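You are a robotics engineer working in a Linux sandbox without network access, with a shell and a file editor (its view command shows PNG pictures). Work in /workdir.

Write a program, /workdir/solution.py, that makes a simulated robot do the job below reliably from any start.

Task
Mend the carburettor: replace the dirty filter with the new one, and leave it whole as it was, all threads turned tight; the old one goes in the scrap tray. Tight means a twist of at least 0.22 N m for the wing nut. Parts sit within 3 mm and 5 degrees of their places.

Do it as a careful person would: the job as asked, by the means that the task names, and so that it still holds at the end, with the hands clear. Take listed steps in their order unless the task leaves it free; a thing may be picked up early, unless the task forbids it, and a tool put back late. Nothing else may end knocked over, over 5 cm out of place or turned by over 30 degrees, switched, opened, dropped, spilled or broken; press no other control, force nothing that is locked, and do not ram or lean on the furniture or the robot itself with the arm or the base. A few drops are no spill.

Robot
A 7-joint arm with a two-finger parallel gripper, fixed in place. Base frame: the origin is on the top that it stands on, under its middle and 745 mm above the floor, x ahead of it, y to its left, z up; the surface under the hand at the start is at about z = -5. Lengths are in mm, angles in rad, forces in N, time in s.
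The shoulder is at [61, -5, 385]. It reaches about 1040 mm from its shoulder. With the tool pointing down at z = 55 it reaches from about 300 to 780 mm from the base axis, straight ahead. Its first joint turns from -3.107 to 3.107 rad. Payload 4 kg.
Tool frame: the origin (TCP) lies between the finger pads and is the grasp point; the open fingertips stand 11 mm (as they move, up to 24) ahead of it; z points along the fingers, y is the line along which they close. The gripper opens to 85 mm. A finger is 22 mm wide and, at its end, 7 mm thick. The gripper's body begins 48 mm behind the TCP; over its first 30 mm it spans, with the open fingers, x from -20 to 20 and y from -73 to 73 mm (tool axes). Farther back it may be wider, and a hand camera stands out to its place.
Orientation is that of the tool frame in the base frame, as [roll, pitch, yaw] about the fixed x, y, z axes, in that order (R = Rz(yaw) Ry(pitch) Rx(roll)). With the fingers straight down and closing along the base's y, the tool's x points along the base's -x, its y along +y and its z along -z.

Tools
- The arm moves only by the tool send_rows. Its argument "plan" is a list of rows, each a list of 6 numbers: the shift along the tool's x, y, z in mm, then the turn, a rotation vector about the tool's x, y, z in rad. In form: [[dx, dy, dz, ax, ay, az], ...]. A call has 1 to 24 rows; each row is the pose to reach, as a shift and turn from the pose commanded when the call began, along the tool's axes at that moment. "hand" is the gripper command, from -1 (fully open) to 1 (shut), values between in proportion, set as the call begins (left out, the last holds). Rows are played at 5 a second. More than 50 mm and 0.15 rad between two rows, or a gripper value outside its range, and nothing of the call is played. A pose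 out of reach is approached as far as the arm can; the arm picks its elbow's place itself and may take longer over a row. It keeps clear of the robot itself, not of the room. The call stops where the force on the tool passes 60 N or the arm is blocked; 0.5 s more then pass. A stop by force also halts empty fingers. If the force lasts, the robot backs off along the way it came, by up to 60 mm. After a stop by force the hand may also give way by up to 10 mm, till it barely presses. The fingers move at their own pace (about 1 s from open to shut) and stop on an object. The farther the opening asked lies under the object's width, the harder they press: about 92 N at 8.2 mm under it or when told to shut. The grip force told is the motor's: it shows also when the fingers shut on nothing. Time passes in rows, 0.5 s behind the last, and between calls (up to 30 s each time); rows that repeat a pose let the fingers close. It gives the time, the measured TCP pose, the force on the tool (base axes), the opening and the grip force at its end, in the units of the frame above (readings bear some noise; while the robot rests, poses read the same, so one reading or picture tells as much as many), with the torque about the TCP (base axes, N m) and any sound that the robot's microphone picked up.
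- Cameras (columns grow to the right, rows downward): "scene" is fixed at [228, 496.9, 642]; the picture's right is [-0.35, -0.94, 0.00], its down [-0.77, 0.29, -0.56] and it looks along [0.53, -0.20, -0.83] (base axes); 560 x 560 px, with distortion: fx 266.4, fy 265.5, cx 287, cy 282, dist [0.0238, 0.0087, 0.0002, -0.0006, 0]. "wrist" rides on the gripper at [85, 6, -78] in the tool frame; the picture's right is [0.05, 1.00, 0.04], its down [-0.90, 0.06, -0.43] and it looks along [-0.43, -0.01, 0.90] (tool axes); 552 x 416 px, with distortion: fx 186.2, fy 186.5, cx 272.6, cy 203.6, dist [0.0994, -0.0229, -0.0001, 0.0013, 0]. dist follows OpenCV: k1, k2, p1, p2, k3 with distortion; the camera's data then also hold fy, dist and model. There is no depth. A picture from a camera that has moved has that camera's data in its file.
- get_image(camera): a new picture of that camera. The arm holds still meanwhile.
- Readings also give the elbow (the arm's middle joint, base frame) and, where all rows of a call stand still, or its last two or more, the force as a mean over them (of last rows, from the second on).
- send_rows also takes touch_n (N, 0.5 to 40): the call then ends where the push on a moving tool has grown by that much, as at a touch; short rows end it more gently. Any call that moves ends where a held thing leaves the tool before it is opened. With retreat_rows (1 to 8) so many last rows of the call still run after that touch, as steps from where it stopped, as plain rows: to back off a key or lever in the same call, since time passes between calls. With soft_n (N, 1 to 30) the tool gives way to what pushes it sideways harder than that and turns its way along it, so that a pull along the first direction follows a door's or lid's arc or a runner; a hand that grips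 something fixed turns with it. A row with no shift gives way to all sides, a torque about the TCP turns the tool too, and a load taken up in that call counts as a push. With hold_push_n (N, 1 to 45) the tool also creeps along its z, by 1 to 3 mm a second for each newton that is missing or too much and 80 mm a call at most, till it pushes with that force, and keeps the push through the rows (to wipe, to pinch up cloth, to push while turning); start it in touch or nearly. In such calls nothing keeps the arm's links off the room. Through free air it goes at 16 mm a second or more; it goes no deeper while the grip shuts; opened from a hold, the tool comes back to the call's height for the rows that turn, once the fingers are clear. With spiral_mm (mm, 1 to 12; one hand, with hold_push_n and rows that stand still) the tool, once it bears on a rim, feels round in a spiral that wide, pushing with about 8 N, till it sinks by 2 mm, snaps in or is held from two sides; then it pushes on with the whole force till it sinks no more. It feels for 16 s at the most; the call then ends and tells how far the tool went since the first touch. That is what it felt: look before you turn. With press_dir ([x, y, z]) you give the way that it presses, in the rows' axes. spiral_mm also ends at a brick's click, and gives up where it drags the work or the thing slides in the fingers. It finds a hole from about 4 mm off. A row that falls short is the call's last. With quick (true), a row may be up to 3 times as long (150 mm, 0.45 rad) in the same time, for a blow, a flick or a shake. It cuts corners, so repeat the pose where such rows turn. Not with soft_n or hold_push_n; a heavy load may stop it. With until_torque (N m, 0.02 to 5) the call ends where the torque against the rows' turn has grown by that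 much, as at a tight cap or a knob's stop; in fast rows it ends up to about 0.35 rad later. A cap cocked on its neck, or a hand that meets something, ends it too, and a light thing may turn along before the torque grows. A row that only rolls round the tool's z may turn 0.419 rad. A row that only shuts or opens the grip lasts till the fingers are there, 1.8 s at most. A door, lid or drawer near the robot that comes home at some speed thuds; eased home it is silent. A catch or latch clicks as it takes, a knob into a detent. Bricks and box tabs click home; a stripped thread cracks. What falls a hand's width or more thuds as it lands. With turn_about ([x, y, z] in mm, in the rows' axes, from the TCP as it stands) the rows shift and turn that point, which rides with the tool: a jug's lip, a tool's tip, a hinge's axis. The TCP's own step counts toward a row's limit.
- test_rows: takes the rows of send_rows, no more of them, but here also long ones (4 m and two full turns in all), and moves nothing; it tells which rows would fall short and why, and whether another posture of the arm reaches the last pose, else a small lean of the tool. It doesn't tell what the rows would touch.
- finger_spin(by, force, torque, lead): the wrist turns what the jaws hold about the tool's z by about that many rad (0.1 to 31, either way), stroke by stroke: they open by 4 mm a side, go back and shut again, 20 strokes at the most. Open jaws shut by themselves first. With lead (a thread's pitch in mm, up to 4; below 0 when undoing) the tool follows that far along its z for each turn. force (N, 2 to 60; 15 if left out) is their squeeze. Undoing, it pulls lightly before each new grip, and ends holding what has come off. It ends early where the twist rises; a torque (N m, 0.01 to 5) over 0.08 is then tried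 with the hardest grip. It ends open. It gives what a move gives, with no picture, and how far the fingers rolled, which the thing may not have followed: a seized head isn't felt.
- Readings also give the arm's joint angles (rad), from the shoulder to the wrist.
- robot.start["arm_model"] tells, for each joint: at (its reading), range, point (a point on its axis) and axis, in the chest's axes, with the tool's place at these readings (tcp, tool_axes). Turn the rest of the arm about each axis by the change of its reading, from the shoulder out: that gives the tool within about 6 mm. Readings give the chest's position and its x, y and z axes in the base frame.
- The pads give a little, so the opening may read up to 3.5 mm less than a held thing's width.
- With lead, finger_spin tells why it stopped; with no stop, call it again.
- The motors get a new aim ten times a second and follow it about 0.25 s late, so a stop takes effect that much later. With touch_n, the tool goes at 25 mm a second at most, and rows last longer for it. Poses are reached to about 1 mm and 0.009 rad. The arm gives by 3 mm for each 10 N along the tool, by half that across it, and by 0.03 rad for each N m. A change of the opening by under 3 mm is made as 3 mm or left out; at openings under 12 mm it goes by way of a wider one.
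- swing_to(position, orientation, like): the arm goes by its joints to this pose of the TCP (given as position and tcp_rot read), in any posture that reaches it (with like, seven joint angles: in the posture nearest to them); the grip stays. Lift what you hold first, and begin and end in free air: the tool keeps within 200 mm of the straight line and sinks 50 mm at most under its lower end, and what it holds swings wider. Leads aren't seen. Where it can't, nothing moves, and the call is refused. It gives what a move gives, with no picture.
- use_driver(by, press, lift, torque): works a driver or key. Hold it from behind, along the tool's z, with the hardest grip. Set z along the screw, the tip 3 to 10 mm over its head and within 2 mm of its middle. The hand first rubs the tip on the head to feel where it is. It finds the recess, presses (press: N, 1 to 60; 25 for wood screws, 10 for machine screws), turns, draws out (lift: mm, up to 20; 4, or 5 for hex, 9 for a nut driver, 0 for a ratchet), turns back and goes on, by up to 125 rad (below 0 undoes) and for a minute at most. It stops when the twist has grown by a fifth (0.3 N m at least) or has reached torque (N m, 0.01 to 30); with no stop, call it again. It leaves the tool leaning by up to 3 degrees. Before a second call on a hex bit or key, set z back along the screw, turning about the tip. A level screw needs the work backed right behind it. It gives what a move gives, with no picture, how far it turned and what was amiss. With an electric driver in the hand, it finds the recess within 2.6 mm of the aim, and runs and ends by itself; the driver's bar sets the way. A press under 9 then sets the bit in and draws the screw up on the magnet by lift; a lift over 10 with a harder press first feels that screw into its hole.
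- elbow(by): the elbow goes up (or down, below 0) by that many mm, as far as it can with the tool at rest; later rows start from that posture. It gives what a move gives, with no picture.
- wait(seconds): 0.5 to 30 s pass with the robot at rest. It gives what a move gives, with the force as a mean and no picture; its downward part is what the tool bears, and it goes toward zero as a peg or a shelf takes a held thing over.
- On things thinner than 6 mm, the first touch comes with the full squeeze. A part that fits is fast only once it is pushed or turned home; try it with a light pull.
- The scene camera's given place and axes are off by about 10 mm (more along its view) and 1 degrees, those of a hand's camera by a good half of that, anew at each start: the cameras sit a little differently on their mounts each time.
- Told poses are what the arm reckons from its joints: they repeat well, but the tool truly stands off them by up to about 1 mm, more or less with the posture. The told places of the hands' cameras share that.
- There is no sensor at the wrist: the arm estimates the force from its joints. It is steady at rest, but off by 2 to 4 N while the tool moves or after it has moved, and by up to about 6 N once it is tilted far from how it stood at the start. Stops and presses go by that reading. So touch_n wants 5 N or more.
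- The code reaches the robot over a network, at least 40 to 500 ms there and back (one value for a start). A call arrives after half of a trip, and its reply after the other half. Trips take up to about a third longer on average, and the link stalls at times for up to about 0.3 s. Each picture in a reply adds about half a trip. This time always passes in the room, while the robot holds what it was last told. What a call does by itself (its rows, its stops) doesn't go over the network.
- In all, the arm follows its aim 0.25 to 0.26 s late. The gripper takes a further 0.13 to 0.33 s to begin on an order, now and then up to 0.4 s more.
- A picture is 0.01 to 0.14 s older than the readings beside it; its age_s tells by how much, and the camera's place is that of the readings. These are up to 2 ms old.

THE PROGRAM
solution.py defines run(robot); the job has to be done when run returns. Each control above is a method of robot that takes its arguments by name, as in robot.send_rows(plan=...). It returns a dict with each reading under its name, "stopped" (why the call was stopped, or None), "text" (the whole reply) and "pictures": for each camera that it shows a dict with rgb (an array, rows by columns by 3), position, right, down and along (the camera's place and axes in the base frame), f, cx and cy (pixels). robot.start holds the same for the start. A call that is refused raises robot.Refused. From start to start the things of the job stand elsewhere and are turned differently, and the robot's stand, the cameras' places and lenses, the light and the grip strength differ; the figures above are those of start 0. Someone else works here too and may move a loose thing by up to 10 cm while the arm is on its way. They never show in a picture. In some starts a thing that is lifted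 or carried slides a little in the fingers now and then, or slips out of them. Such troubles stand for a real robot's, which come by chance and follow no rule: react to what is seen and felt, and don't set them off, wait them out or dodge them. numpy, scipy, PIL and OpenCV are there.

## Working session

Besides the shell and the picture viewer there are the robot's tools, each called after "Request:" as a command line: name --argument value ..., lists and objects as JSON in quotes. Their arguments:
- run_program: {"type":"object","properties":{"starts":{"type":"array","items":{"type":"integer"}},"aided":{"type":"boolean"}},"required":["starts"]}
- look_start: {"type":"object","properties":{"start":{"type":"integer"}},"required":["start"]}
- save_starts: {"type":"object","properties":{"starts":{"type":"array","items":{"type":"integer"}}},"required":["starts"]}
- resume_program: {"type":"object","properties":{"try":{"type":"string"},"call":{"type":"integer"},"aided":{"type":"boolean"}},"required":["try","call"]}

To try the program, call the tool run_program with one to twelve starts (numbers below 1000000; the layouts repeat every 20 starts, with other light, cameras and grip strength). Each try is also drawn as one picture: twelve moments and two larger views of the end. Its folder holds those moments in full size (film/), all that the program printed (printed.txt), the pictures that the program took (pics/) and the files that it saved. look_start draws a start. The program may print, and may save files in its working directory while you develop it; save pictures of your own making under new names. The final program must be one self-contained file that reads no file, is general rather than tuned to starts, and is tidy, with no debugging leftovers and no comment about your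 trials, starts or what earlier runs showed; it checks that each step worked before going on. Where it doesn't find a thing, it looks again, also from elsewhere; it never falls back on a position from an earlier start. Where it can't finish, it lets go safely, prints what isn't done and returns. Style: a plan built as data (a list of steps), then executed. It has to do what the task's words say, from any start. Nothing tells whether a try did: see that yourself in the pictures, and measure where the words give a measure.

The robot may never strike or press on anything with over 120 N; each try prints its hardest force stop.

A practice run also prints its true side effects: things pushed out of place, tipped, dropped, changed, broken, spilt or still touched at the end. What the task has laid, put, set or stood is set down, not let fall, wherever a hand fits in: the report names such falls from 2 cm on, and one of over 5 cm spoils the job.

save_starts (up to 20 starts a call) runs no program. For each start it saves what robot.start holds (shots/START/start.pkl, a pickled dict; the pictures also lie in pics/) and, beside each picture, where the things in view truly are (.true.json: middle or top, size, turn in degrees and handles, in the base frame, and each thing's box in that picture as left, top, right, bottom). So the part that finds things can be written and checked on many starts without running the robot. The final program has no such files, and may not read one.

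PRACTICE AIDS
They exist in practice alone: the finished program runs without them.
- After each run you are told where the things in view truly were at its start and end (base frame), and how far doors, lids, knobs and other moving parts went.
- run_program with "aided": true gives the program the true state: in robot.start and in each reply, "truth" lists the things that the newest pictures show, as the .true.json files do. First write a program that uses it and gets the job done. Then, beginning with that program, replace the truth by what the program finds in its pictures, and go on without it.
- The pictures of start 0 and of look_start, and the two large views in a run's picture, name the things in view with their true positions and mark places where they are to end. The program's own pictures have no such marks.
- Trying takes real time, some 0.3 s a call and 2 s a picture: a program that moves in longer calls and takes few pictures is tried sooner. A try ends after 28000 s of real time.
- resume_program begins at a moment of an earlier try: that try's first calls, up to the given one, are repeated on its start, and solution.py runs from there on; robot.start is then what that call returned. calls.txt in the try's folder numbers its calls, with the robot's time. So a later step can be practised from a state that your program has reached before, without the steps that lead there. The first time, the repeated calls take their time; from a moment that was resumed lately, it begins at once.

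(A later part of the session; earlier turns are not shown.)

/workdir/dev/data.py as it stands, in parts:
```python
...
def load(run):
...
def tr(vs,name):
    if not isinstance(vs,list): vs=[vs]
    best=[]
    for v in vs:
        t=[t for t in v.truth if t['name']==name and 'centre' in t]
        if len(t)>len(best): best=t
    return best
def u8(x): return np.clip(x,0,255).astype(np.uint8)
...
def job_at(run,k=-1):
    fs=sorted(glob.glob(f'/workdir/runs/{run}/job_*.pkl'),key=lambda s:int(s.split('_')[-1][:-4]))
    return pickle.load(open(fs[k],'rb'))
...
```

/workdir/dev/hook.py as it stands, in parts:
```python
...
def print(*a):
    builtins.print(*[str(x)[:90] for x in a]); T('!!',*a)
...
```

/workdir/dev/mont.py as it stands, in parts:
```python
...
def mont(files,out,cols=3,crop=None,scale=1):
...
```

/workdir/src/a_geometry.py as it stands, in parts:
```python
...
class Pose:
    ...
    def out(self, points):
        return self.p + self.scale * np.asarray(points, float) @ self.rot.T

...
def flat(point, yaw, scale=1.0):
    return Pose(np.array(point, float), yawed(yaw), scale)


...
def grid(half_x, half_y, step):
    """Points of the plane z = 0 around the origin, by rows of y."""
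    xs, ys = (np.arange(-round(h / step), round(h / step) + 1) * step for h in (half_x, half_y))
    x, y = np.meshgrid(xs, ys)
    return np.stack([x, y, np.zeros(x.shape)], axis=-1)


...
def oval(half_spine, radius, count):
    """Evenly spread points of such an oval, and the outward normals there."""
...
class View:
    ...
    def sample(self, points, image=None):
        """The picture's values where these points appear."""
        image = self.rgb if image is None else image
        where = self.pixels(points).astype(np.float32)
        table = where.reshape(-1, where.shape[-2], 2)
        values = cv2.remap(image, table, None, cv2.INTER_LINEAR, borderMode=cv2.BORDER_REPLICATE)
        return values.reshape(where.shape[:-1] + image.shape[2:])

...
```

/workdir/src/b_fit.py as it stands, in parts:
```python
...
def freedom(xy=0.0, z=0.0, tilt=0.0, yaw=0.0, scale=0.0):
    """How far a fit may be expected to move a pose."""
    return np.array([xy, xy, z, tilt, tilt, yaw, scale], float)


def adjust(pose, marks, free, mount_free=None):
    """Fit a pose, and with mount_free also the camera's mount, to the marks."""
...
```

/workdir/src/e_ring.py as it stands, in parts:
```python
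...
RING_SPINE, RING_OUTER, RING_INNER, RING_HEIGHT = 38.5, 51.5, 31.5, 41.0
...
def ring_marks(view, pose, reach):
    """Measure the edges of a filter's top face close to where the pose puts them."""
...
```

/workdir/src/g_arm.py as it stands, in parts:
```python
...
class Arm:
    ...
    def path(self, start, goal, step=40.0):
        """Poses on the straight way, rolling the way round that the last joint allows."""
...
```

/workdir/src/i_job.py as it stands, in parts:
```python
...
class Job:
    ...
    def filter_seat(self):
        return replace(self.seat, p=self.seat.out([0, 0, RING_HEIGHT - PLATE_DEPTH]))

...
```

```bash
cd /workdir && cat src/i_job.py
```

```text
# ---------------------------------------------------------------------------------- the job

PLATE_DEPTH, PLATE_LIP = 47.5, 6.0
STUD_RISE, STUD_RADIUS = 9.0, 3.0
THREAD_PITCH, THREAD_LENGTH = 1.0, 7.0
NUT_GRIP_HEIGHT, NUT_SWING_OPENING = 26.3, 44.0
TIGHT_TWIST = 0.7
HIGH_VIEW = 400.0


def apart(one, other):
    """How far two poses of a part are apart: level distance, height and angle."""
    return (length((one.p - other.p)[:2]), abs(one.p[2] - other.p[2]),
            max(abs(wrap(one.yaw - other.yaw, PI)), length(one.rot[:, 2] - other.rot[:, 2])))


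def agree(one, other, distance, height, angle):
    return all(np.less(apart(one, other), (distance, height, angle)))


class Job:
    def __init__(self, robot):
        self.arm = Arm(robot)
        self.scene = self.seat = self.lid = self.tray = self.dirty = self.new = None
        self.nuts = []
        self.load = self.held = None

    # ------------------------------------------------------------------------------ moving

    def travel(self, goal, descend=True):
        """Go up as far as needed, across, and gently down to a pose."""
        arm = self.arm
        points = hand_points(arm.opening)
        if self.load:
            points = np.r_[points, self.held.out(self.load.foot())]
        z = goal.p[2]
        while z < self.scene.bench.z + 340:
            way = arm.path(arm.aim.raised_to(max(z, arm.aim.p[2])), goal.raised_to(z), 12.0)
            if self.scene.clearance(np.vstack([pose.out(points) for pose in way]), self.load) > 16:
                break
            z += 10
        if z > arm.aim.p[2] + 1:
            arm.move(arm.aim.raised_to(z), 20.0)
        arm.move(goal.raised_to(z), 20.0 if self.load else 35.0, exact=True)
        if descend and z > goal.p[2]:
            arm.move(goal, 5.0, touch_n=12.0)

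    def look_at(self, point, height):
        vantage = self.scene.vantage(point, height, self.arm.eye)
        self.travel(vantage)
        if self.arm.asked < WIDE_OPEN:
            self.arm.set_opening(WIDE_OPEN)
        return self.arm.look()

    def tour(self):
        """Places along the bench to look down on."""
        return [self.scene.bench.frame.out([x, y, 0])
                for x, y in ((-250, 0), (0, 60), (250, 0), (250, -220), (0, -220), (-250, -220))]

    # ------------------------------------------------------------------------------ handling

    def locate(self, part):
        """Find a part where it was last, or else around there, or else anywhere on the bench."""
        last = part.pose
        wider = [at_height(last.p, self.scene.bench.z)] + self.tour()
        for point, height in [(last.p, part.view_height)] + [(p, HIGH_VIEW) for p in wider]:
            view = self.look_at(point, height)
            pose = part.measure(view, last) if point is last.p else None
            for guess in part.spot(view, self.scene) if pose is None else ():
                part.pose = guess
                pose = part.measure(self.look_at(guess.p, part.view_height), guess)
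                part.pose = last
                if pose is not None:
                    break
            if pose is not None:
                if abs(wrap(pose.yaw - last.yaw)) > PI / 2:
                    pose = pose.turned(pose.rot[:, 2] * PI)
                part.pose = pose
                return
        raise Trouble(f"the {part.name} is nowhere to be seen")

    def pick_up(self, part, options):
        """Grip a part that was just located and lift it; gives the place chosen for it."""
        arm = self.arm
        if part.pose.tilt < 0.03:
            part.pose = flat(part.pose.p, part.pose.yaw, part.pose.scale)
        grip, goal = self.scene.handling(part, options)
        tool = part.pose.carry(grip)
        arm.set_opening(part.open_to)
        self.travel(tool.shifted(UP * 45))
        self.expect_in_place(part)
        if arm.feel(tool.p[2], 8.0) and arm.tool.p[2] > tool.p[2] + 2:
            raise Trouble(f"the fingers meet something at the {part.name}")
        self.expect_in_place(part)
        arm.set_opening(part.shut_to)
        if not arm.gripping or abs(arm.opening - part.width) > 5:
            raise Trouble(f"the fingers miss the {part.name}")
        self.load, self.held = part, part.pose.seen_from(arm.tool)
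        if arm.feel(tool.p[2] + part.hover + 6, 40.0):
            raise Trouble(f"the {part.name} doesn't come up")
        self.sense_load()
        return goal

    def expect_in_place(self, part):
        seen = part.track(self.arm.look(), part.pose)
        if seen is None or not agree(seen, part.pose, 3.5, 5.0, 0.07):
            raise Trouble(f"the {part.name} is no longer where it was")

    def sense_load(self):
        """See how the load sits in the fingers now."""
        arm, part = self.arm, self.load
        seen = part.track(arm.look(), arm.tool.carry(self.held)) if arm.gripping else None
        if seen is None:
            raise Trouble(f"the {part.name} isn't seen in the fingers")
        part.pose, self.held = seen, seen.seen_from(arm.tool)

    def bring_over(self, goal):
        """Hold the load just above its goal."""
        above = goal.shifted(UP * self.load.hover)
        self.travel(tool_for(above, self.held), descend=False)
        self.sense_load()
        self.arm.move(tool_for(above, self.held).raised_to(self.arm.aim.p[2]), 10.0)
        for _ in range(4):
            self.arm.move(tool_for(above, self.held), 5.0, exact=True, touch_n=10.0)
            self.sense_load()
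            if agree(self.load.pose, above, 1.0, 3.0, 0.02):
                break

    def lower(self, goal, slack, forces=(6.0, 9.0)):
        """Lower the load till it bears, which must be at its goal's height."""
        z = tool_for(goal, self.held).p[2]
        for force in forces:
            self.arm.feel(z - 4 - 0.3 * force, force)
            if self.arm.tool.p[2] < z + slack:
                return
        raise Trouble(f"the {self.load.name} bears on something too soon")

    def release(self):
        arm, part = self.arm, self.load
        part.pose = arm.tool.carry(self.held)
        arm.set_opening(part.open_to)
        self.load = self.held = None
        arm.move(arm.aim.shifted(UP * 45), 10.0)

    def transfer(self, part, options, slack=3.0, forces=(6.0, 9.0)):
        goal = self.pick_up(part, options)
        self.bring_over(goal)
        self.lower(goal, slack, forces)
        self.release()

    def park_load(self):
        """Set what the hand holds down on the bare bench."""
        part = self.load
        grip = Pose(np.zeros(3)).seen_from(self.held)
        merit, goal = self.scene.best_place(part, grip, self.scene.free_places(part))
        if not np.isfinite(merit):
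            raise Trouble(f"there is no room for the {part.name}")
        self.bring_over(goal)
        self.lower(goal, 3.0)
        self.release()

    def let_go(self):
        """Free the hand without letting anything fall, and raise it."""
        arm = self.arm
        if self.load and arm.gripping:
            with suppress(Trouble):
                self.park_load()
        if self.load and arm.gripping:
            arm.feel(self.scene.bench.z + 20)
            self.release()
        elif self.load or arm.gripping:
            arm.set_opening(min(arm.opening + 14, WIDE_OPEN))
        self.load = self.held = None
        arm.glide(arm.aim.raised_to(max(arm.aim.p[2], 200.0)), 10.0)

    # ------------------------------------------------------------------------------ threads

    def grip_on_stud(self, nut, way):
        """Put the open fingers around a nut on its stud; gives the length of the first stroke."""
        arm = self.arm
        seen = nut.measure(self.look_at(nut.stud, nut.view_height), nut.pose)
        if seen is None or length((seen.p - nut.stud)[:2]) > 3:
            nut.threaded = False
            raise Trouble(f"the {nut.name} isn't seen on its stud")
        end = azimuth(nut.stud) + way * PI / 2
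        stroke = 0.6 + (way * (end - seen.yaw) - 0.6) % PI
        z = nut.pose.p[2] - nut.below * nut.pose.scale + NUT_GRIP_HEIGHT
        tool = pointing_down(at_height(nut.stud, z), end - way * stroke)
        arm.set_opening(NUT_SWING_OPENING)
        self.travel(tool.shifted(UP * 35))
        arm.move(tool, 4.0, exact=True, touch_n=10.0)
        return stroke

    def stroke(self, nut, angle, rise, **options):
        """Shut the fingers on the nut's hub and turn it; tells whether its twist ended the turn."""
        stopped = self.arm.roll(angle, rise, nut.shut_to, **options)
        if stopped and "torque" not in stopped:
            raise Trouble(stopped)
        if not self.arm.gripping or abs(self.arm.opening - nut.width) > 5:
            raise Trouble(f"the fingers miss the {nut.name}")
        return bool(stopped)

    def swing_back(self, angle, z):
        self.arm.set_opening(NUT_SWING_OPENING)
        stopped = self.arm.roll(angle, z - self.arm.aim.p[2])
        if stopped:
            raise Trouble(stopped)

    def thread_holds(self):
        """Try the gripped nut with a light pull."""
        arm, before = self.arm, self.arm.aim
        holds = arm.feel(before.p[2] + 8, 10.0) and arm.gripping
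        if holds:
            arm.glide(before)
        return holds

    def unscrew(self, nut):
        arm = self.arm
        angle = self.grip_on_stud(nut, 1)
        for _ in range(24):
            run_out = nut.pose.p[2] - nut.stud[2]
            rise = THREAD_PITCH * angle / (2 * PI) * (run_out < THREAD_LENGTH)
            self.stroke(nut, angle, rise)
            nut.pose = flat(nut.pose.p + UP * rise, arm.tool.yaw, nut.pose.scale)
            held = nut.pose.seen_from(arm.tool)
            if run_out > 0.55 * THREAD_LENGTH and not self.thread_holds():
                nut.threaded, self.load, self.held = False, nut, held
                return
            angle = PI - 1e-3
            self.swing_back(-angle, arm.aim.p[2])
        raise Trouble(f"the {nut.name} doesn't come off")

    def start_thread(self, nut):
        """Set a nut on its stud and turn it on till the thread holds."""
        arm = self.arm
        self.locate(nut)
        on_tip = flat(nut.stud + UP * THREAD_LENGTH, azimuth(nut.stud) + PI / 2, nut.pose.scale)
        self.pick_up(nut, [Places(on_tip)])
        if self.held.rot[0, 0] < 0:
            self.held = self.held.turned(UP * PI)
        for nudge in (0.0, 1.5, -1.5, 3.0, -3.0):
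            goal = on_tip.shifted(on_tip.rot[:, 0] * nudge)
            self.bring_over(goal)
            self.lower(goal, 5.0)
            arm.glide(arm.aim.shifted(-UP * 1.2))
            stopped = arm.roll(-PI - 0.6, -0.6 * THREAD_PITCH, pace=0.14, about=nut.stud)
            if not stopped and self.thread_holds():
                nut.threaded, self.load, self.held = True, None, None
                nut.pose = on_tip.shifted(-UP * 0.6 * THREAD_PITCH)
                arm.set_opening(NUT_SWING_OPENING)
                arm.move(arm.aim.shifted(UP * 35), 10.0)
                return
        raise Trouble(f"the {nut.name} doesn't take the thread")

    def run_down(self, nut):
        """Turn a threaded nut down to the lid and tighten it."""
        arm = self.arm
        angle = self.grip_on_stud(nut, -1)
        for _ in range(24):
            run_out = nut.pose.p[2] - nut.stud[2]
            sink = min(THREAD_PITCH * angle / (2 * PI), run_out)
            start = arm.aim.yaw
            if self.stroke(nut, -angle, -sink, pace=0.4 if run_out > 1.6 else 0.14,
                           until_torque=0.5) and self.tighten():
                break
            nut.pose = nut.pose.shifted(-UP * sink)
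            angle += PI - 1e-3 - (start - arm.aim.yaw + 0.2) % (2 * PI) + 0.2
            self.swing_back(PI - 1e-3, self.seat.p[2] + run_out - sink + NUT_GRIP_HEIGHT)
        else:
            raise Trouble(f"the {nut.name} doesn't come tight")
        nut.pose = nut.pose.raised_to(nut.stud[2])
        arm.set_opening(NUT_SWING_OPENING)
        arm.move(arm.aim.shifted(UP * 35), 10.0)

    def tighten(self):
        """Turn on by small steps; tells whether the nut then resists firmly."""
        for _ in range(24):
            self.arm.roll(-0.03)
            if self.arm.twist > TIGHT_TWIST:
                return True
        return False

    # ------------------------------------------------------------------------------ the steps

    def find_carburettor(self):
        arm = self.arm
        heading = float(azimuth(arm.tool.p))
        arm.move(arm.aim.raised_to(max(arm.aim.p[2], 350.0)))
        for swing in (0.0, -0.6, 0.6, -1.2, 1.2):
            place = at_height(SHOULDER, 350.0) + toward(heading + swing) * 540
            arm.move(pointing_down(place, heading + swing, 0.2))
            arm.unwind()
            score, self.seat = spot_lid(arm.look(), LID_HEIGHT)
            if score > 0.5:
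                return
        raise Trouble("the carburettor is nowhere to be seen")

    def sight_lid(self, stations):
        """Marks of the lid from camera places (x, y, height in its axes, and a turn of the hand)."""
        marks = []
        for *place, swing in stations:
            camera = pointing_down(self.seat.out(place), azimuth(self.seat.p) + swing)
            tool = replace(camera, p=camera.out(-self.arm.eye))
            for _ in range(10):
                tool = tool.shifted(-toward(azimuth(tool.p)) * 10 * ~within_reach(tool))
            self.arm.move(tool)
            view = self.arm.look()
            score, pose = match_stripes(view, self.seat, 40, np.arange(-2, 3) * 0.02,
                                        np.arange(0.82, 1.19, 0.03))
            if score > 0.45:
                marks.append(fit_lid(view, pose, freedom(10, 10, 0.02, 0.1))[1])
        if len(marks) < len(stations) - 1:
            raise Trouble("the lid's stripes aren't seen clearly")
        return marks

    def calibrate(self, marks, height_free):
        """Fit the lid's pose and the camera's mount to the marks from several pictures."""
        self.seat, self.arm.mount = adjust(self.seat, marks, freedom(20, height_free, 0, 0.1, 0.04),
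                                           np.array([6, 6, 8, 0.012, 0.012, 0.012]))

    def measure_carburettor(self):
        """Find the lid's exact seat, and with it how the camera truly sits on the hand."""
        arm = self.arm
        if self.seat.rot[:, 1] @ toward(azimuth(self.seat.p)) < 0:
            self.seat = self.seat.turned(UP * PI)
        marks = self.sight_lid([(50, 10, 220, -1.4), (-50, 10, 220, 1.4), (0, 50, 190, 0.0)])
        self.calibrate(marks, 10.0)

        over_knob = KNOB_HEIGHT * self.seat.scale + tip_reach(14.0)
        arm.set_opening(14.0)
        arm.move(pointing_down(self.seat.p + UP * (over_knob + 30), self.seat.yaw + PI / 2), 20.0)
        touches = []
        while len(touches) < 2 or abs(touches[-1] - touches[-2]) > 1.5:
            if len(touches) > 4 or not arm.feel(self.seat.p[2] + over_knob - 25):
                raise Trouble("the lid's knob isn't felt")
            touches.append(arm.tool.p[2])
            arm.glide(arm.aim.shifted(UP * 6))
        self.seat = self.seat.raised_to(np.mean(touches[-2:]) - over_knob)
        self.calibrate(marks, 0.0)
        arm.move(arm.aim.shifted(UP * 20))
        arm.set_opening(WIDE_OPEN)

        marks += self.sight_lid([(70, 45, 140, -0.5), (45, -20, 145, -2.0), (0, -10, 150, 0.0),
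                                 (-70, 45, 140, 0.5), (-45, -20, 145, 2.0)])
        self.calibrate(marks, 0.0)
        misses = np.concatenate([m.misses(self.seat, arm.mount) for m in marks])
        if np.median(np.abs(misses)) > 0.8:
            raise Trouble("the pictures of the lid don't agree")

    def filter_seat(self):
        return replace(self.seat, p=self.seat.out([0, 0, RING_HEIGHT - PLATE_DEPTH]))

    def survey_bench(self):
        """Find the tray, the new filter and the bare bench."""
        seat = self.seat
        self.lid, self.dirty = Lid(seat), Filter("dirty filter", self.filter_seat(), False)
        plate = Thing("carburettor", replace(seat, p=seat.out(-UP * PLATE_DEPTH)), (LID_SPINE, 0),
                      LID_RADIUS, PLATE_LIP, LID_HEIGHT - PLATE_DEPTH - 10)
        studs = [Thing("stud", replace(seat, p=seat.out([x, 0, 0])), (0, 0), STUD_RADIUS, STUD_RISE)
                 for x in (-STUD_OFFSET, STUD_OFFSET)]
        bench = Bench(flat(seat.out([0, 0, -LID_HEIGHT]), seat.yaw))
        self.scene = Scene(bench, [plate, *studs, self.lid, self.dirty])
        views = [self.look_at(point, HIGH_VIEW) for point in self.tour()]
        bench.learn_colour(views)

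        self.tray = Thing("scrap tray", seat, (0, 0), 0.0, 0.0, TRAY_HEIGHT, TRAY_WALL)
        self.note_tray(views)
        self.new = Filter("new filter", seat.raised_to(bench.z + RING_HEIGHT * seat.scale), True)
        found = [fit_ring(view, pose, freedom(10, 2, 0, 0.1))
                 for view in views for pose in self.new.spot(view, self.scene)]
        if not found:
            raise Trouble("the new filter is nowhere to be seen")
        self.new.pose = max(found, key=lambda f: f[0])[1]
        self.scene.things += [self.tray, self.new]
        bench.chart(views, self.scene.things)

    def note_tray(self, views):
        """Take the tray's outline from the picture that shows it most nearly from above."""
        found = [(length((tray[0].p - view.camera.p)[:2]), *tray)
                 for view in views for tray in spot_trays(view, self.scene.bench)]
        if not found:
            raise Trouble("the scrap tray isn't seen")
        _, self.tray.pose, self.tray.half = min(found, key=lambda f: f[0])

    def find_nuts(self):
        nuts = []
        for name, x in (("left wing nut", -STUD_OFFSET), ("right wing nut", STUD_OFFSET)):
            guess = Nut(name, replace(self.seat, p=self.seat.out([x, 0, NUT_HUB_HEIGHT])))
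            pose = guess.measure(self.look_at(guess.stud, guess.view_height), guess.pose)
            if pose is None or length(pose.p - guess.stud) > 3:
                raise Trouble(f"the {name} isn't seen")
            nuts.append(Nut(name, pose))
        self.nuts = nuts
        self.scene.things += nuts
        left, right = (nut.stud for nut in nuts)
        self.seat = flat(at_height((left + right) / 2, self.seat.p[2]),
                         np.arctan2(*(right - left)[1::-1]), self.seat.scale)

    def take_off_nut(self, index):
        nut = self.nuts[index]
        if nut.threaded:
            self.unscrew(nut)
            self.park_load()
        self.locate(nut)

    def take_off_lid(self):
        self.locate(self.lid)
        if self.lid.pose.p[2] > self.scene.bench.z + 50:
            self.transfer(self.lid, self.scene.free_places(self.lid))
            self.locate(self.lid)

    def in_tray(self, part):
        feet = part.pose.out(part.foot())
        return (self.tray.outside(feet).max() < 0
                and feet[:, 2].max() < self.scene.bench.z + TRAY_FLOOR + 10)

    def look_at_tray(self):
        try:
            self.note_tray([self.look_at(self.tray.pose.p, 300.0)])
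        except Trouble:
            self.note_tray([self.look_at(point, HIGH_VIEW) for point in self.tour()])

    def tray_places(self, part):
        floor = self.scene.bench.z + TRAY_FLOOR + part.below * part.pose.scale
        middle = flat(at_height(self.tray.pose.p, floor), self.tray.pose.yaw, part.pose.scale)
        shifts = grid(16, 16, 4).reshape(-1, 3) @ middle.rot.T
        margins = -self.tray.outside(middle.out(part.foot()) + shifts[:, None]).max(axis=1)
        merits = 10 * np.sqrt(np.maximum(margins - TRAY_WALL, 0))
        return [Places(middle.turned(UP * angle), shifts, merits) for angle in (0, PI)]

    def scrap_dirty_filter(self):
        self.look_at_tray()
        self.locate(self.dirty)
        if not self.in_tray(self.dirty):
            self.transfer(self.dirty, self.tray_places(self.dirty), slack=5.0)
            self.locate(self.dirty)
            self.look_at_tray()
        if not self.in_tray(self.dirty):
            raise Trouble("the dirty filter doesn't lie in the tray")

    def seat_part(self, part, seats):
        """Bring a part to its seat, unless it is there, and see that it sits right."""
        self.locate(part)
        if not agree(part.pose, seats[0], 2.0, 2.0, 0.025):
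            self.transfer(part, [Places(seat) for seat in seats], 1.5, (6.0, 12.0, 25.0))
            self.locate(part)
        if not agree(part.pose, seats[0], 2.0, 2.0, 0.025):
            raise Trouble(f"the {part.name} doesn't sit in its place")

    def fit_new_filter(self):
        self.seat_part(self.new, [self.filter_seat(), self.filter_seat().turned(UP * PI)])

    def put_on_lid(self):
        self.seat_part(self.lid, [self.seat])

    def screw_on_nut(self, index):
        nut = self.nuts[index]
        if not nut.threaded:
            self.start_thread(nut)
        self.run_down(nut)

    def stand_clear(self):
        self.look_at(self.seat.p, 280.0)


PLAN = [
    ("find the carburettor", Job.find_carburettor),
    ("measure the carburettor", Job.measure_carburettor),
    ("survey the bench", Job.survey_bench),
    ("find the wing nuts", Job.find_nuts),
    ("take off the left wing nut", Job.take_off_nut, 0),
    ("take off the right wing nut", Job.take_off_nut, 1),
    ("take off the lid", Job.take_off_lid),
    ("put the dirty filter in the scrap tray", Job.scrap_dirty_filter),
    ("fit the new filter", Job.fit_new_filter),
    ("put the lid back", Job.put_on_lid),
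    ("screw the left wing nut tight", Job.screw_on_nut, 0),
    ("screw the right wing nut tight", Job.screw_on_nut, 1),
    ("stand clear", Job.stand_clear),
]
ATTEMPTS = 3


def attempt(job, name, step, *arguments):
    """Do a step, freeing the hand and beginning it anew after a trouble; tells if it is done."""
    troubles = (Trouble, job.arm.robot.Refused)
    for _ in range(ATTEMPTS):
        try:
            step(job, *arguments)
            return True
        except troubles as trouble:
            print(f"{name}: {trouble}")
            with suppress(*troubles):
                job.let_go()
    return False


def run(robot):
    job = Job(robot)
    for index, entry in enumerate(PLAN):
        if not attempt(job, *entry):
            print("Not done: " + "; ".join(name for name, *_ in PLAN[index:]) + ".")
            return
    print("The filter is replaced and both wing nuts are tight.")
```

```bash
cd /workdir && cat dev/build.sh dev/hook.py dev/ed.py dev/data.py dev/t.sh dev/e.sh dev/pics.py; ls dev; ls runs 2>/dev/null | tail -30
```

```text
#!/bin/bash
cd /workdir
if [ "$1" = final ]; then cat src/*.py > solution.py; else cat src/*.py dev/hook.py "$@" > solution.py; fi
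python3 -c "import solution"; rm -rf __pycache__


# ---- dev logging
import builtins, pickle, traceback, sys
np.set_printoptions(precision=1, suppress=True, linewidth=220)
def T(*a):
    with open('trace.txt','a') as f: builtins.print(*a,file=f)
def print(*a):
    builtins.print(*[str(x)[:90] for x in a]); T('!!',*a)
def P(p): return 'None' if p is None else '%s y%.1f t%.1f'%(p.p,np.degrees(p.yaw),np.degrees(p.tilt))
class Spy:
    def __init__(s,r): s.r=r; s.start=r.start; s.Refused=r.Refused; s.last=r.start; s.n=0; s.k=0; s.truth=[]; s.arm=None
    def __getattr__(s,name):
        def call(**kw):
            o=getattr(s.r,name)(**kw); s.n+=1
            fr=[f.name for f in traceback.extract_stack() if f.name not in ('call','play','follow','glide','w','<listcomp>')]
            tag='/'.join(fr[-3:])
            if name=='get_image':
                s.truth=o.get('truth',[])
                st={k:v for k,v in s.last.items() if k not in('pictures','truth')}
                with open('log.pkl','ab') as f: pickle.dump((tag,o,st,s.arm.mount.copy()),f)
                T('   c%d PIC %d'%(s.n,s.k),tag); s.k+=1
            else:
                s.last=o
                extra=[l[:70] for l in o['text'].split('\n') if not l.startswith(('chest','elbow','time','position','tcp_rot','ft_force','moment','width','grip_force','joint','mean force','stops so'))]
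                p=Pose(np.array(o['position']),Rotation.from_euler('xyz',o['tcp_rot']).as_matrix())
                T('   c%d'%s.n,tag,'t',o['time'],P(p),'F',o['ft_force'],'Mz',o['moment'][2],'w',o['width'],'g',o['grip_force'],'q7 %.2f el %d'%(o['joint angles'][6],o['elbow'][2]),*extra)
            return o
        return call
SPY=None
def _truth(part,p):
    nm={'lid':'air cleaner lid'}.get(part.name,'wing nut' if 'nut' in part.name else part.name)
    c=[t for t in SPY.truth if t['name']==nm and 'centre' in t]
    if not c: return ''
    t=min(c,key=lambda t:length(np.array(t['centre'])-p.p)); return 'TRUE %s y%s t%s z%s'%(t['centre'],t['yaw'],t['tilt'],t['foot_top_z'])
def _wrapm(cls,name):
    f=cls.__dict__[name]
    def w(self,view,guess,*a,**k):
        r=f(self,view,guess,*a,**k); T(' *',name,self.name,P(r),'d',None if r is None else r.p-guess.p,_truth(self,r or guess)); return r
    setattr(cls,name,w)
for c in (Lid,Filter,Nut):
    for n in ('measure','track'):
        if n in c.__dict__: _wrapm(c,n)
def _wrapf(name):
    f=globals()[name]
    def w(*a,**k):
        r=f(*a,**k); T('     ',name,'%.2f'%r[0]); return r
    globals()[name]=w
for n in ('find_bore','find_wings','fit_ring'): _wrapf(n)
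_lower=Job.lower
def w(self,goal,*a,**k):
    T(' * lower',self.load.name,'goal',P(goal),'tool z %.1f'%tool_for(goal,self.held).p[2]); return _lower(self,goal,*a,**k)
Job.lower=w
_attempt=attempt
def attempt(job,name,*a):
    SPY.arm=job.arm; T('=====',name,'call',SPY.n)
    try:
        r=job.arm.robot; job.arm.robot=None
        import types; m=types.ModuleType('S'); m.__dict__.update(globals()); sys.modules['S']=m
        for v in list(globals().values()):
            if isinstance(v,type) and v.__module__==Job.__module__ and v is not Job: v.__module__='S'
        Job.__module__='S'
        with open('job_%d.pkl'%SPY.n,'wb') as f: pickle.dump(job,f)
    except Exception as e: T('pickle',e)
    job.arm.robot=r
    ok=_attempt(job,name,*a)
    if 'measure' in name or 'find the wing' in name: T(' * seat',P(job.seat),'s %.3f'%job.seat.scale,job.arm.mount[:3],job.arm.mount[3:]*1000)
    return ok
_run=run
def run(robot):
    global SPY
    SPY=Spy(robot)
    try: _run(SPY)
    except Exception: T(traceback.format_exc()); raise
def sub(f,a,b):
    f='/workdir/src/'+f; s=open(f).read(); assert s.count(a)==1,(f,a,s.count(a)); open(f,'w').write(s.replace(a,b))
def between(f,a,b,new):
    f='/workdir/src/'+f; s=open(f).read(); i=s.index(a); j=s.index(b,i+1) if b else len(s); open(f,'w').write(s[:i]+new+s[j:])
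import sys,glob,pickle,numpy as np,types,os
sys.path.insert(0,'/workdir/dev')
from mont import mont
np.set_printoptions(precision=2,suppress=True,linewidth=200)
S=types.ModuleType('S'); sys.modules['S']=S
for f in sorted(glob.glob('/workdir/src/*.py')): exec(compile(open(f).read(),f,'exec'),S.__dict__)
globals().update({k:v for k,v in S.__dict__.items() if not k.startswith('__')})
def load(run):
    out=[]
    with open(f'{run}/log.pkl','rb') as f:
        while True:
            try: e=pickle.load(f)
            except EOFError: break
            out+= e if isinstance(e,list) else [e]
    vs=[]
    for e in out:
        tag,o,st=e[:3]
        if 'wrist' not in o['pictures']: continue
        v=View(o['pictures']['wrist'],Pose(np.array(st['position'],float),Rotation.from_euler('xyz',st['tcp_rot']).as_matrix()),st['width'],e[3] if len(e)>3 else np.zeros(6))
        v.tag=tag; v.truth=o.get('truth',[]); v.st=st; vs.append(v)
    return vs
def tr(vs,name):
    if not isinstance(vs,list): vs=[vs]
    best=[]
    for v in vs:
        t=[t for t in v.truth if t['name']==name and 'centre' in t]
        if len(t)>len(best): best=t
    return best
def u8(x): return np.clip(x,0,255).astype(np.uint8)
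SURV=sorted(glob.glob('/workdir/runs/01[01]_start*'),key=lambda s:int(s.split('start')[-1]))
def true_lid(vs):
    t=tr(vs,'air cleaner lid')[0]; s=t['size'][0]/190
    return flat([t['centre'][0],t['centre'][1],(t['centre'][2]+sum(t['foot_top_z']))/3-3.3*s],np.radians(t['yaw']),s)

CAL=pickle.load(open('/workdir/dev/cal.pkl','rb')) if os.path.exists('/workdir/dev/cal.pkl') else {}
def cal(r):
    vs=load(r); L,m=CAL[r]
    for v in vs: v.camera=v.mounted(m)
    if (L.p[:2]-[60,0])@L.rot[:2,1]<0: L=L.turned(UP*PI)
    return vs,L,L.p[2]-LID_HEIGHT*L.scale
def job_at(run,k=-1):
    fs=sorted(glob.glob(f'/workdir/runs/{run}/job_*.pkl'),key=lambda s:int(s.split('_')[-1][:-4]))
    return pickle.load(open(fs[k],'rb'))
def draw(im,v,pts,col,z=1):
    for u in v.pixels(pts).reshape(-1,2): cv2.circle(im,tuple(int(round((c+.5)*z-.5)) for c in u),1,col,-1)
def chart_image(j,vs):
    B=j.scene.bench; P=B.points
    acc=np.zeros(P.shape); W=np.zeros(P.shape[:2])+1e-30
    for v in [v for v in vs if 'survey_bench' in v.tag]:
        w=v.shows(P)*np.exp(-length((P-v.camera.p)[...,:2])/15); acc+=v.sample(P)*w[...,None]; W+=w
    im=cv2.resize(u8(acc/W[...,None]),None,fx=2,fy=2)
    for m,c in ((B.room[0]>0,(0,255,0)),(B.space[7]==0,(255,255,0)),(B.space[16]==0,(255,0,255))):
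        cv2.drawContours(im,cv2.findContours(cv2.resize(m.astype(np.uint8),None,fx=2,fy=2),cv2.RETR_LIST,1)[0],-1,c,1)
    for t in j.scene.things:
        m=t.outside(P)<0
        cv2.drawContours(im,cv2.findContours(cv2.resize(m.astype(np.uint8),None,fx=2,fy=2),cv2.RETR_LIST,1)[0],-1,(0,0,255),1)
    return im[::-1].copy()
#!/bin/bash
# t.sh run from to
awk -v a=$2 -v b=$3 '/^   c[0-9]+ /{n=substr($1,2)+0} n>=a&&n<=b' /workdir/runs/$1/trace.txt | cut -c1-${4:-230}
#!/bin/bash
# e.sh run pattern before after
grep -vE "PIC|find_bore|find_wings|fit_ring" /workdir/runs/$1/trace.txt | grep -m${5:-1} -B$3 -A${4:-0} -- "$2" | sed -E 's/ q7 [-0-9.]+ el [0-9]+//; s/stopped in row [0-9]+: the force on the tool changed.*/TOUCH/; s/; the commanded.*//; s/  +/ /g; s/\.0([],])/\1/g' | cut -c1-190; echo
import sys; sys.path.insert(0,'/workdir/dev')
from data import *
ims=[]
for a in sys.argv[1:]:
    if '_' in a: vs=load('/workdir/runs/'+a)
    else:
        im=u8(vs[int(a)].rgb).copy(); cv2.putText(im,a,(5,20),0,0.7,(0,255,0),2); ims.append(im)
mont(ims,'/tmp/m.png',3)
build.sh
cal.pkl
calib.py
data.py
e.sh
e1.py
e2.py
e3.py
e4.py
e5.py
e6.py
e7.py
e8.py
e9.py
ed.py
hook.py
lib0.py
lib1.py
mont.py
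pics.py
quiet.py
t.sh
007_start0
008_start0
009_start0
010_start1
010_start10
010_start16
010_start4
010_start5
010_start6
011_start11
011_start12
011_start13
011_start14
011_start15
011_start17
011_start18
011_start19
011_start2
011_start7
011_start8
011_start9
012_start0
012_start10
012_start6
013_start0
013_start1
013_start2
013_start3
013_start4
013_start6
```

View /workdir/start0/pics/000_scene.png

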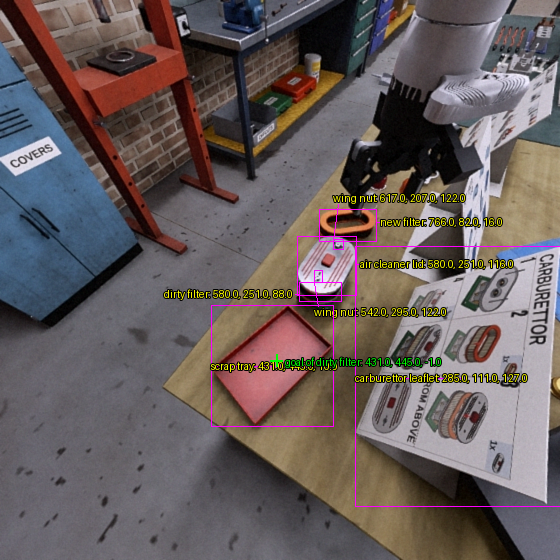

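```bash
cd /workdir && ls runs/013_start0 && cat dev/mont.py && python3 - <<'E'
import sys; sys.path.insert(0,'dev')
from data import *
vs=load('runs/013_start2')
for i,v in enumerate(vs): print(i,v.tag,end=' | ')
print()
print(vs[40].truth)
E
```

```text
calls.txt
film
film.png
job_0.pkl
job_117.pkl
job_185.pkl
job_214.pkl
job_267.pkl
job_27.pkl
job_3.pkl
job_314.pkl
job_338.pkl
job_40.pkl
job_46.pkl
log.pkl
pics
printed.txt
solution.py
trace.txt
import sys
from PIL import Image, ImageDraw
import os
def mont(files,out,cols=3,crop=None,scale=1):
    ims=[]
    for f in files:
        im=Image.open(f).convert('RGB') if isinstance(f,str) else Image.fromarray(f)
        if crop: im=im.crop(crop)
        if scale!=1: im=im.resize((int(im.width*scale),int(im.height*scale)),Image.LANCZOS)
        if isinstance(f,str): ImageDraw.Draw(im).text((3,3),'/'.join(f.split('/')[-3::2]),fill=(0,255,0))
        ims.append(im)
    w=max(i.width for i in ims);h=max(i.height for i in ims)
    M=Image.new('RGB',(w*min(cols,len(ims)),h*((len(ims)+cols-1)//cols)))
    for i,im in enumerate(ims): M.paste(im,((i%cols)*w,(i//cols)*h))
    M.save(out)
if __name__=='__main__':
    import argparse
    p=argparse.ArgumentParser();p.add_argument('f',nargs='+');p.add_argument('-o',default='/tmp/m.png');p.add_argument('-c',type=int,default=3);p.add_argument('-s',type=float,default=1);p.add_argument('-b')
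    a=p.parse_args(); mont(a.f,a.o,a.c,a.b and tuple(map(int,a.b.split(','))),a.s)
0 attempt/find_carburettor/look | 1 measure_carburettor/sight_lid/look | 2 measure_carburettor/sight_lid/look | 3 measure_carburettor/sight_lid/look | 4 measure_carburettor/sight_lid/look | 5 measure_carburettor/sight_lid/look | 6 measure_carburettor/sight_lid/look | 7 measure_carburettor/sight_lid/look | 8 measure_carburettor/sight_lid/look | 9 survey_bench/look_at/look | 10 survey_bench/look_at/look | 11 survey_bench/look_at/look | 12 survey_bench/look_at/look | 13 survey_bench/look_at/look | 14 survey_bench/look_at/look | 15 find_nuts/look_at/look | 16 find_nuts/look_at/look | 17 grip_on_stud/look_at/look | 18 bring_over/sense_load/look | 19 bring_over/sense_load/look | 20 locate/look_at/look | 21 grip_on_stud/look_at/look | 22 bring_over/sense_load/look | 23 bring_over/sense_load/look | 24 locate/look_at/look | 25 locate/look_at/look | 26 pick_up/expect_in_place/look | 27 pick_up/expect_in_place/look | 28 pick_up/sense_load/look | 29 bring_over/sense_load/look | 30 bring_over/sense_load/look | 31 bring_over/sense_load/look | 32 locate/look_at/look | 33 look_at_tray/look_at/look | 34 locate/look_at/look | 35 pick_up/expect_in_place/look | 36 pick_up/expect_in_place/look | 37 pick_up/sense_load/look | 38 bring_over/sense_load/look | 39 bring_over/sense_load/look | 40 bring_over/sense_load/look | 41 locate/look_at/look | 42 look_at_tray/look_at/look | 43 locate/look_at/look | 44 pick_up/expect_in_place/look | 45 pick_up/expect_in_place/look | 46 pick_up/sense_load/look | 47 bring_over/sense_load/look | 48 bring_over/sense_load/look | 49 locate/look_at/look | 50 locate/look_at/look | 51 pick_up/expect_in_place/look | 52 pick_up/expect_in_place/look | 53 pick_up/sense_load/look | 54 bring_over/sense_load/look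 | 55 bring_over/sense_load/look | 56 bring_over/sense_load/look | 57 bring_over/sense_load/look | 58 bring_over/sense_load/look | 59 locate/look_at/look | 60 locate/look_at/look | 61 pick_up/expect_in_place/look | 62 pick_up/expect_in_place/look | 63 pick_up/sense_load/look | 64 bring_over/sense_load/look | 65 bring_over/sense_load/look | 66 locate/look_at/look | 67 locate/look_at/look | 68 locate/look_at/look | 69 locate/look_at/look | 
[{'name': 'new filter', 'centre': [767.0, 74.0, 13.0], 'size': [182.0, 104.0, 44.0], 'yaw': 18.0, 'tilt': 0, 'foot_top_z': [-9.0, 35.0]}, {'name': 'air cleaner lid', 'centre': [716.0, 312.0, 3.0], 'size': [191.0, 114.0, 24.0], 'yaw': 132.0, 'tilt': 0, 'foot_top_z': [-9.0, 15.0]}, {'name': 'wing nut', 'centre': [416.0, 288.0, 0.0], 'size': [32.0, 14.0, 17.0], 'yaw': 51.0, 'tilt': 0, 'foot_top_z': [-9.0, 9.0]}, {'name': 'wing nut', 'centre': [762.0, -64.0, 0.0], 'size': [32.0, 14.0, 17.0], 'yaw': 27.0, 'tilt': 0, 'foot_top_z': [-9.0, 9.0]}, {'name': 'dirty filter', 'centre': [469.0, 440.0, 30.0], 'size': [182.0, 104.0, 44.0], 'yaw': -40.0, 'tilt': 1, 'foot_top_z': [6.0, 53.0]}, {'name': 'scrap tray', 'top': [469.0, 438.0, -5.0], 'size': [239.0, 158.0], 'yaw': 141.0}, {'name': 'scrap tray', 'centre': [469.0, 438.0, 7.0], 'size': [249.0, 169.0, 31.0], 'yaw': 141.0, 'tilt': 0, 'foot_top_z': [-9.0, 22.0]}, {'name': 'carburettor leaflet', 'centre': [298.0, 178.0, 124.0], 'size': [420.0, 193.0, 265.0], 'yaw': 133.0, 'tilt': 0, 'foot_top_z': [-9.0, 256.0]}]
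```

```bash
cd /workdir && python3 - <<'E'
import sys; sys.path.insert(0,'dev')
from data import *
vs=load('runs/013_start2')
ims=[u8(vs[i].rgb) for i in (43,44,45,48,49,34)]
mont(ims,'/tmp/m.png',3)
E
```

```text
(no output)
```

View /tmp/m.png

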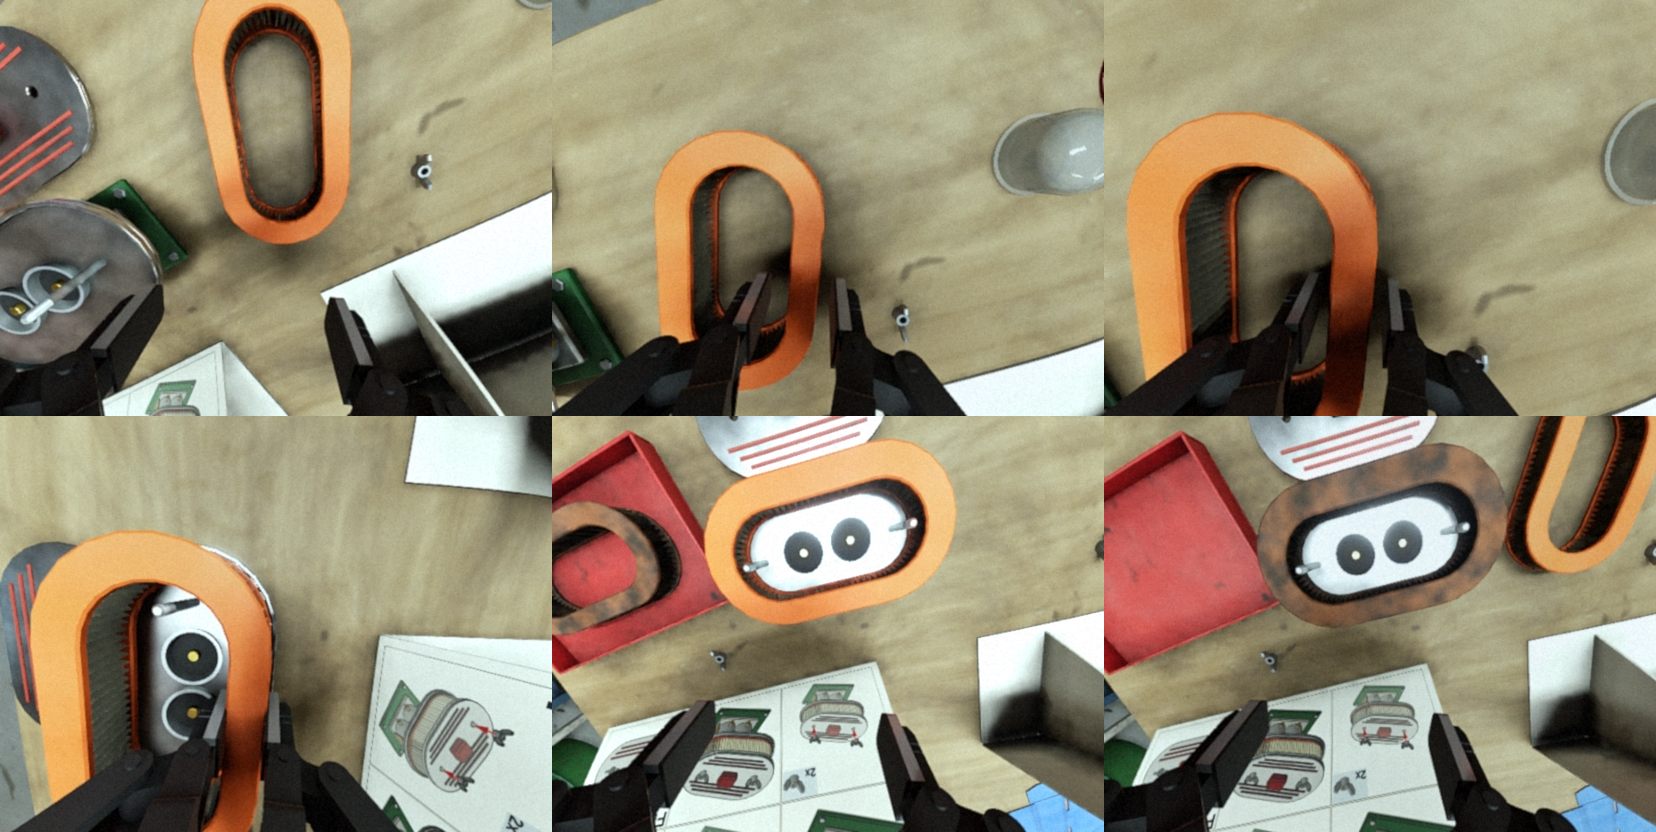

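```bash
cd /workdir && python3 - <<'E'
import sys; sys.path.insert(0,'dev')
from data import *
vs=load('runs/013_start2'); j=job_at('013_start2')
print(j.seat.p,j.seat.scale,np.degrees(j.seat.yaw))
# joint fit of new filter on bench from views 43,44,45
t=tr(vs[43],'new filter')[0]; print(t)
pose=flat([*t['centre'][:2],j.scene.bench.z+41*j.seat.scale],np.radians(t['yaw']),j.seat.scale)
for reach in (7,4,3):
    ms=[ring_marks(vs[i],pose,reach)[0] for i in (43,44,45)]
    pose,_=adjust(pose,ms,freedom(10,10,0,0.1))
print(pose.p,np.degrees(pose.yaw),j.scene.bench.z)
ims=[]
for i,ps in ((43,pose),(45,pose),(49,j.filter_seat()),(34,j.filter_seat())):
    g=grid(100,62,0.25); im=u8(vs[i].sample(ps.out(g))).copy()
    for r in (RING_OUTER,RING_INNER):
        for q in oval(RING_SPINE,r,120)[0]: cv2.circle(im,(int(round((q[0]+100)*4)),int(round((q[1]+62)*4))),1,(0,255,255),-1)
    ims.append(im)
mont(ims,'/tmp/m.png',2)
E
```

```text
[616.13 223.55 110.  ] 1.0067724780261158 -48.462365565639644
{'name': 'new filter', 'centre': [767.0, 74.0, 13.0], 'size': [182.0, 104.0, 44.0], 'yaw': 18.0, 'tilt': 0, 'foot_top_z': [-9.0, 35.0]}
[767.59  73.95  32.33] 18.19017440600291 -9.704484615676108
```

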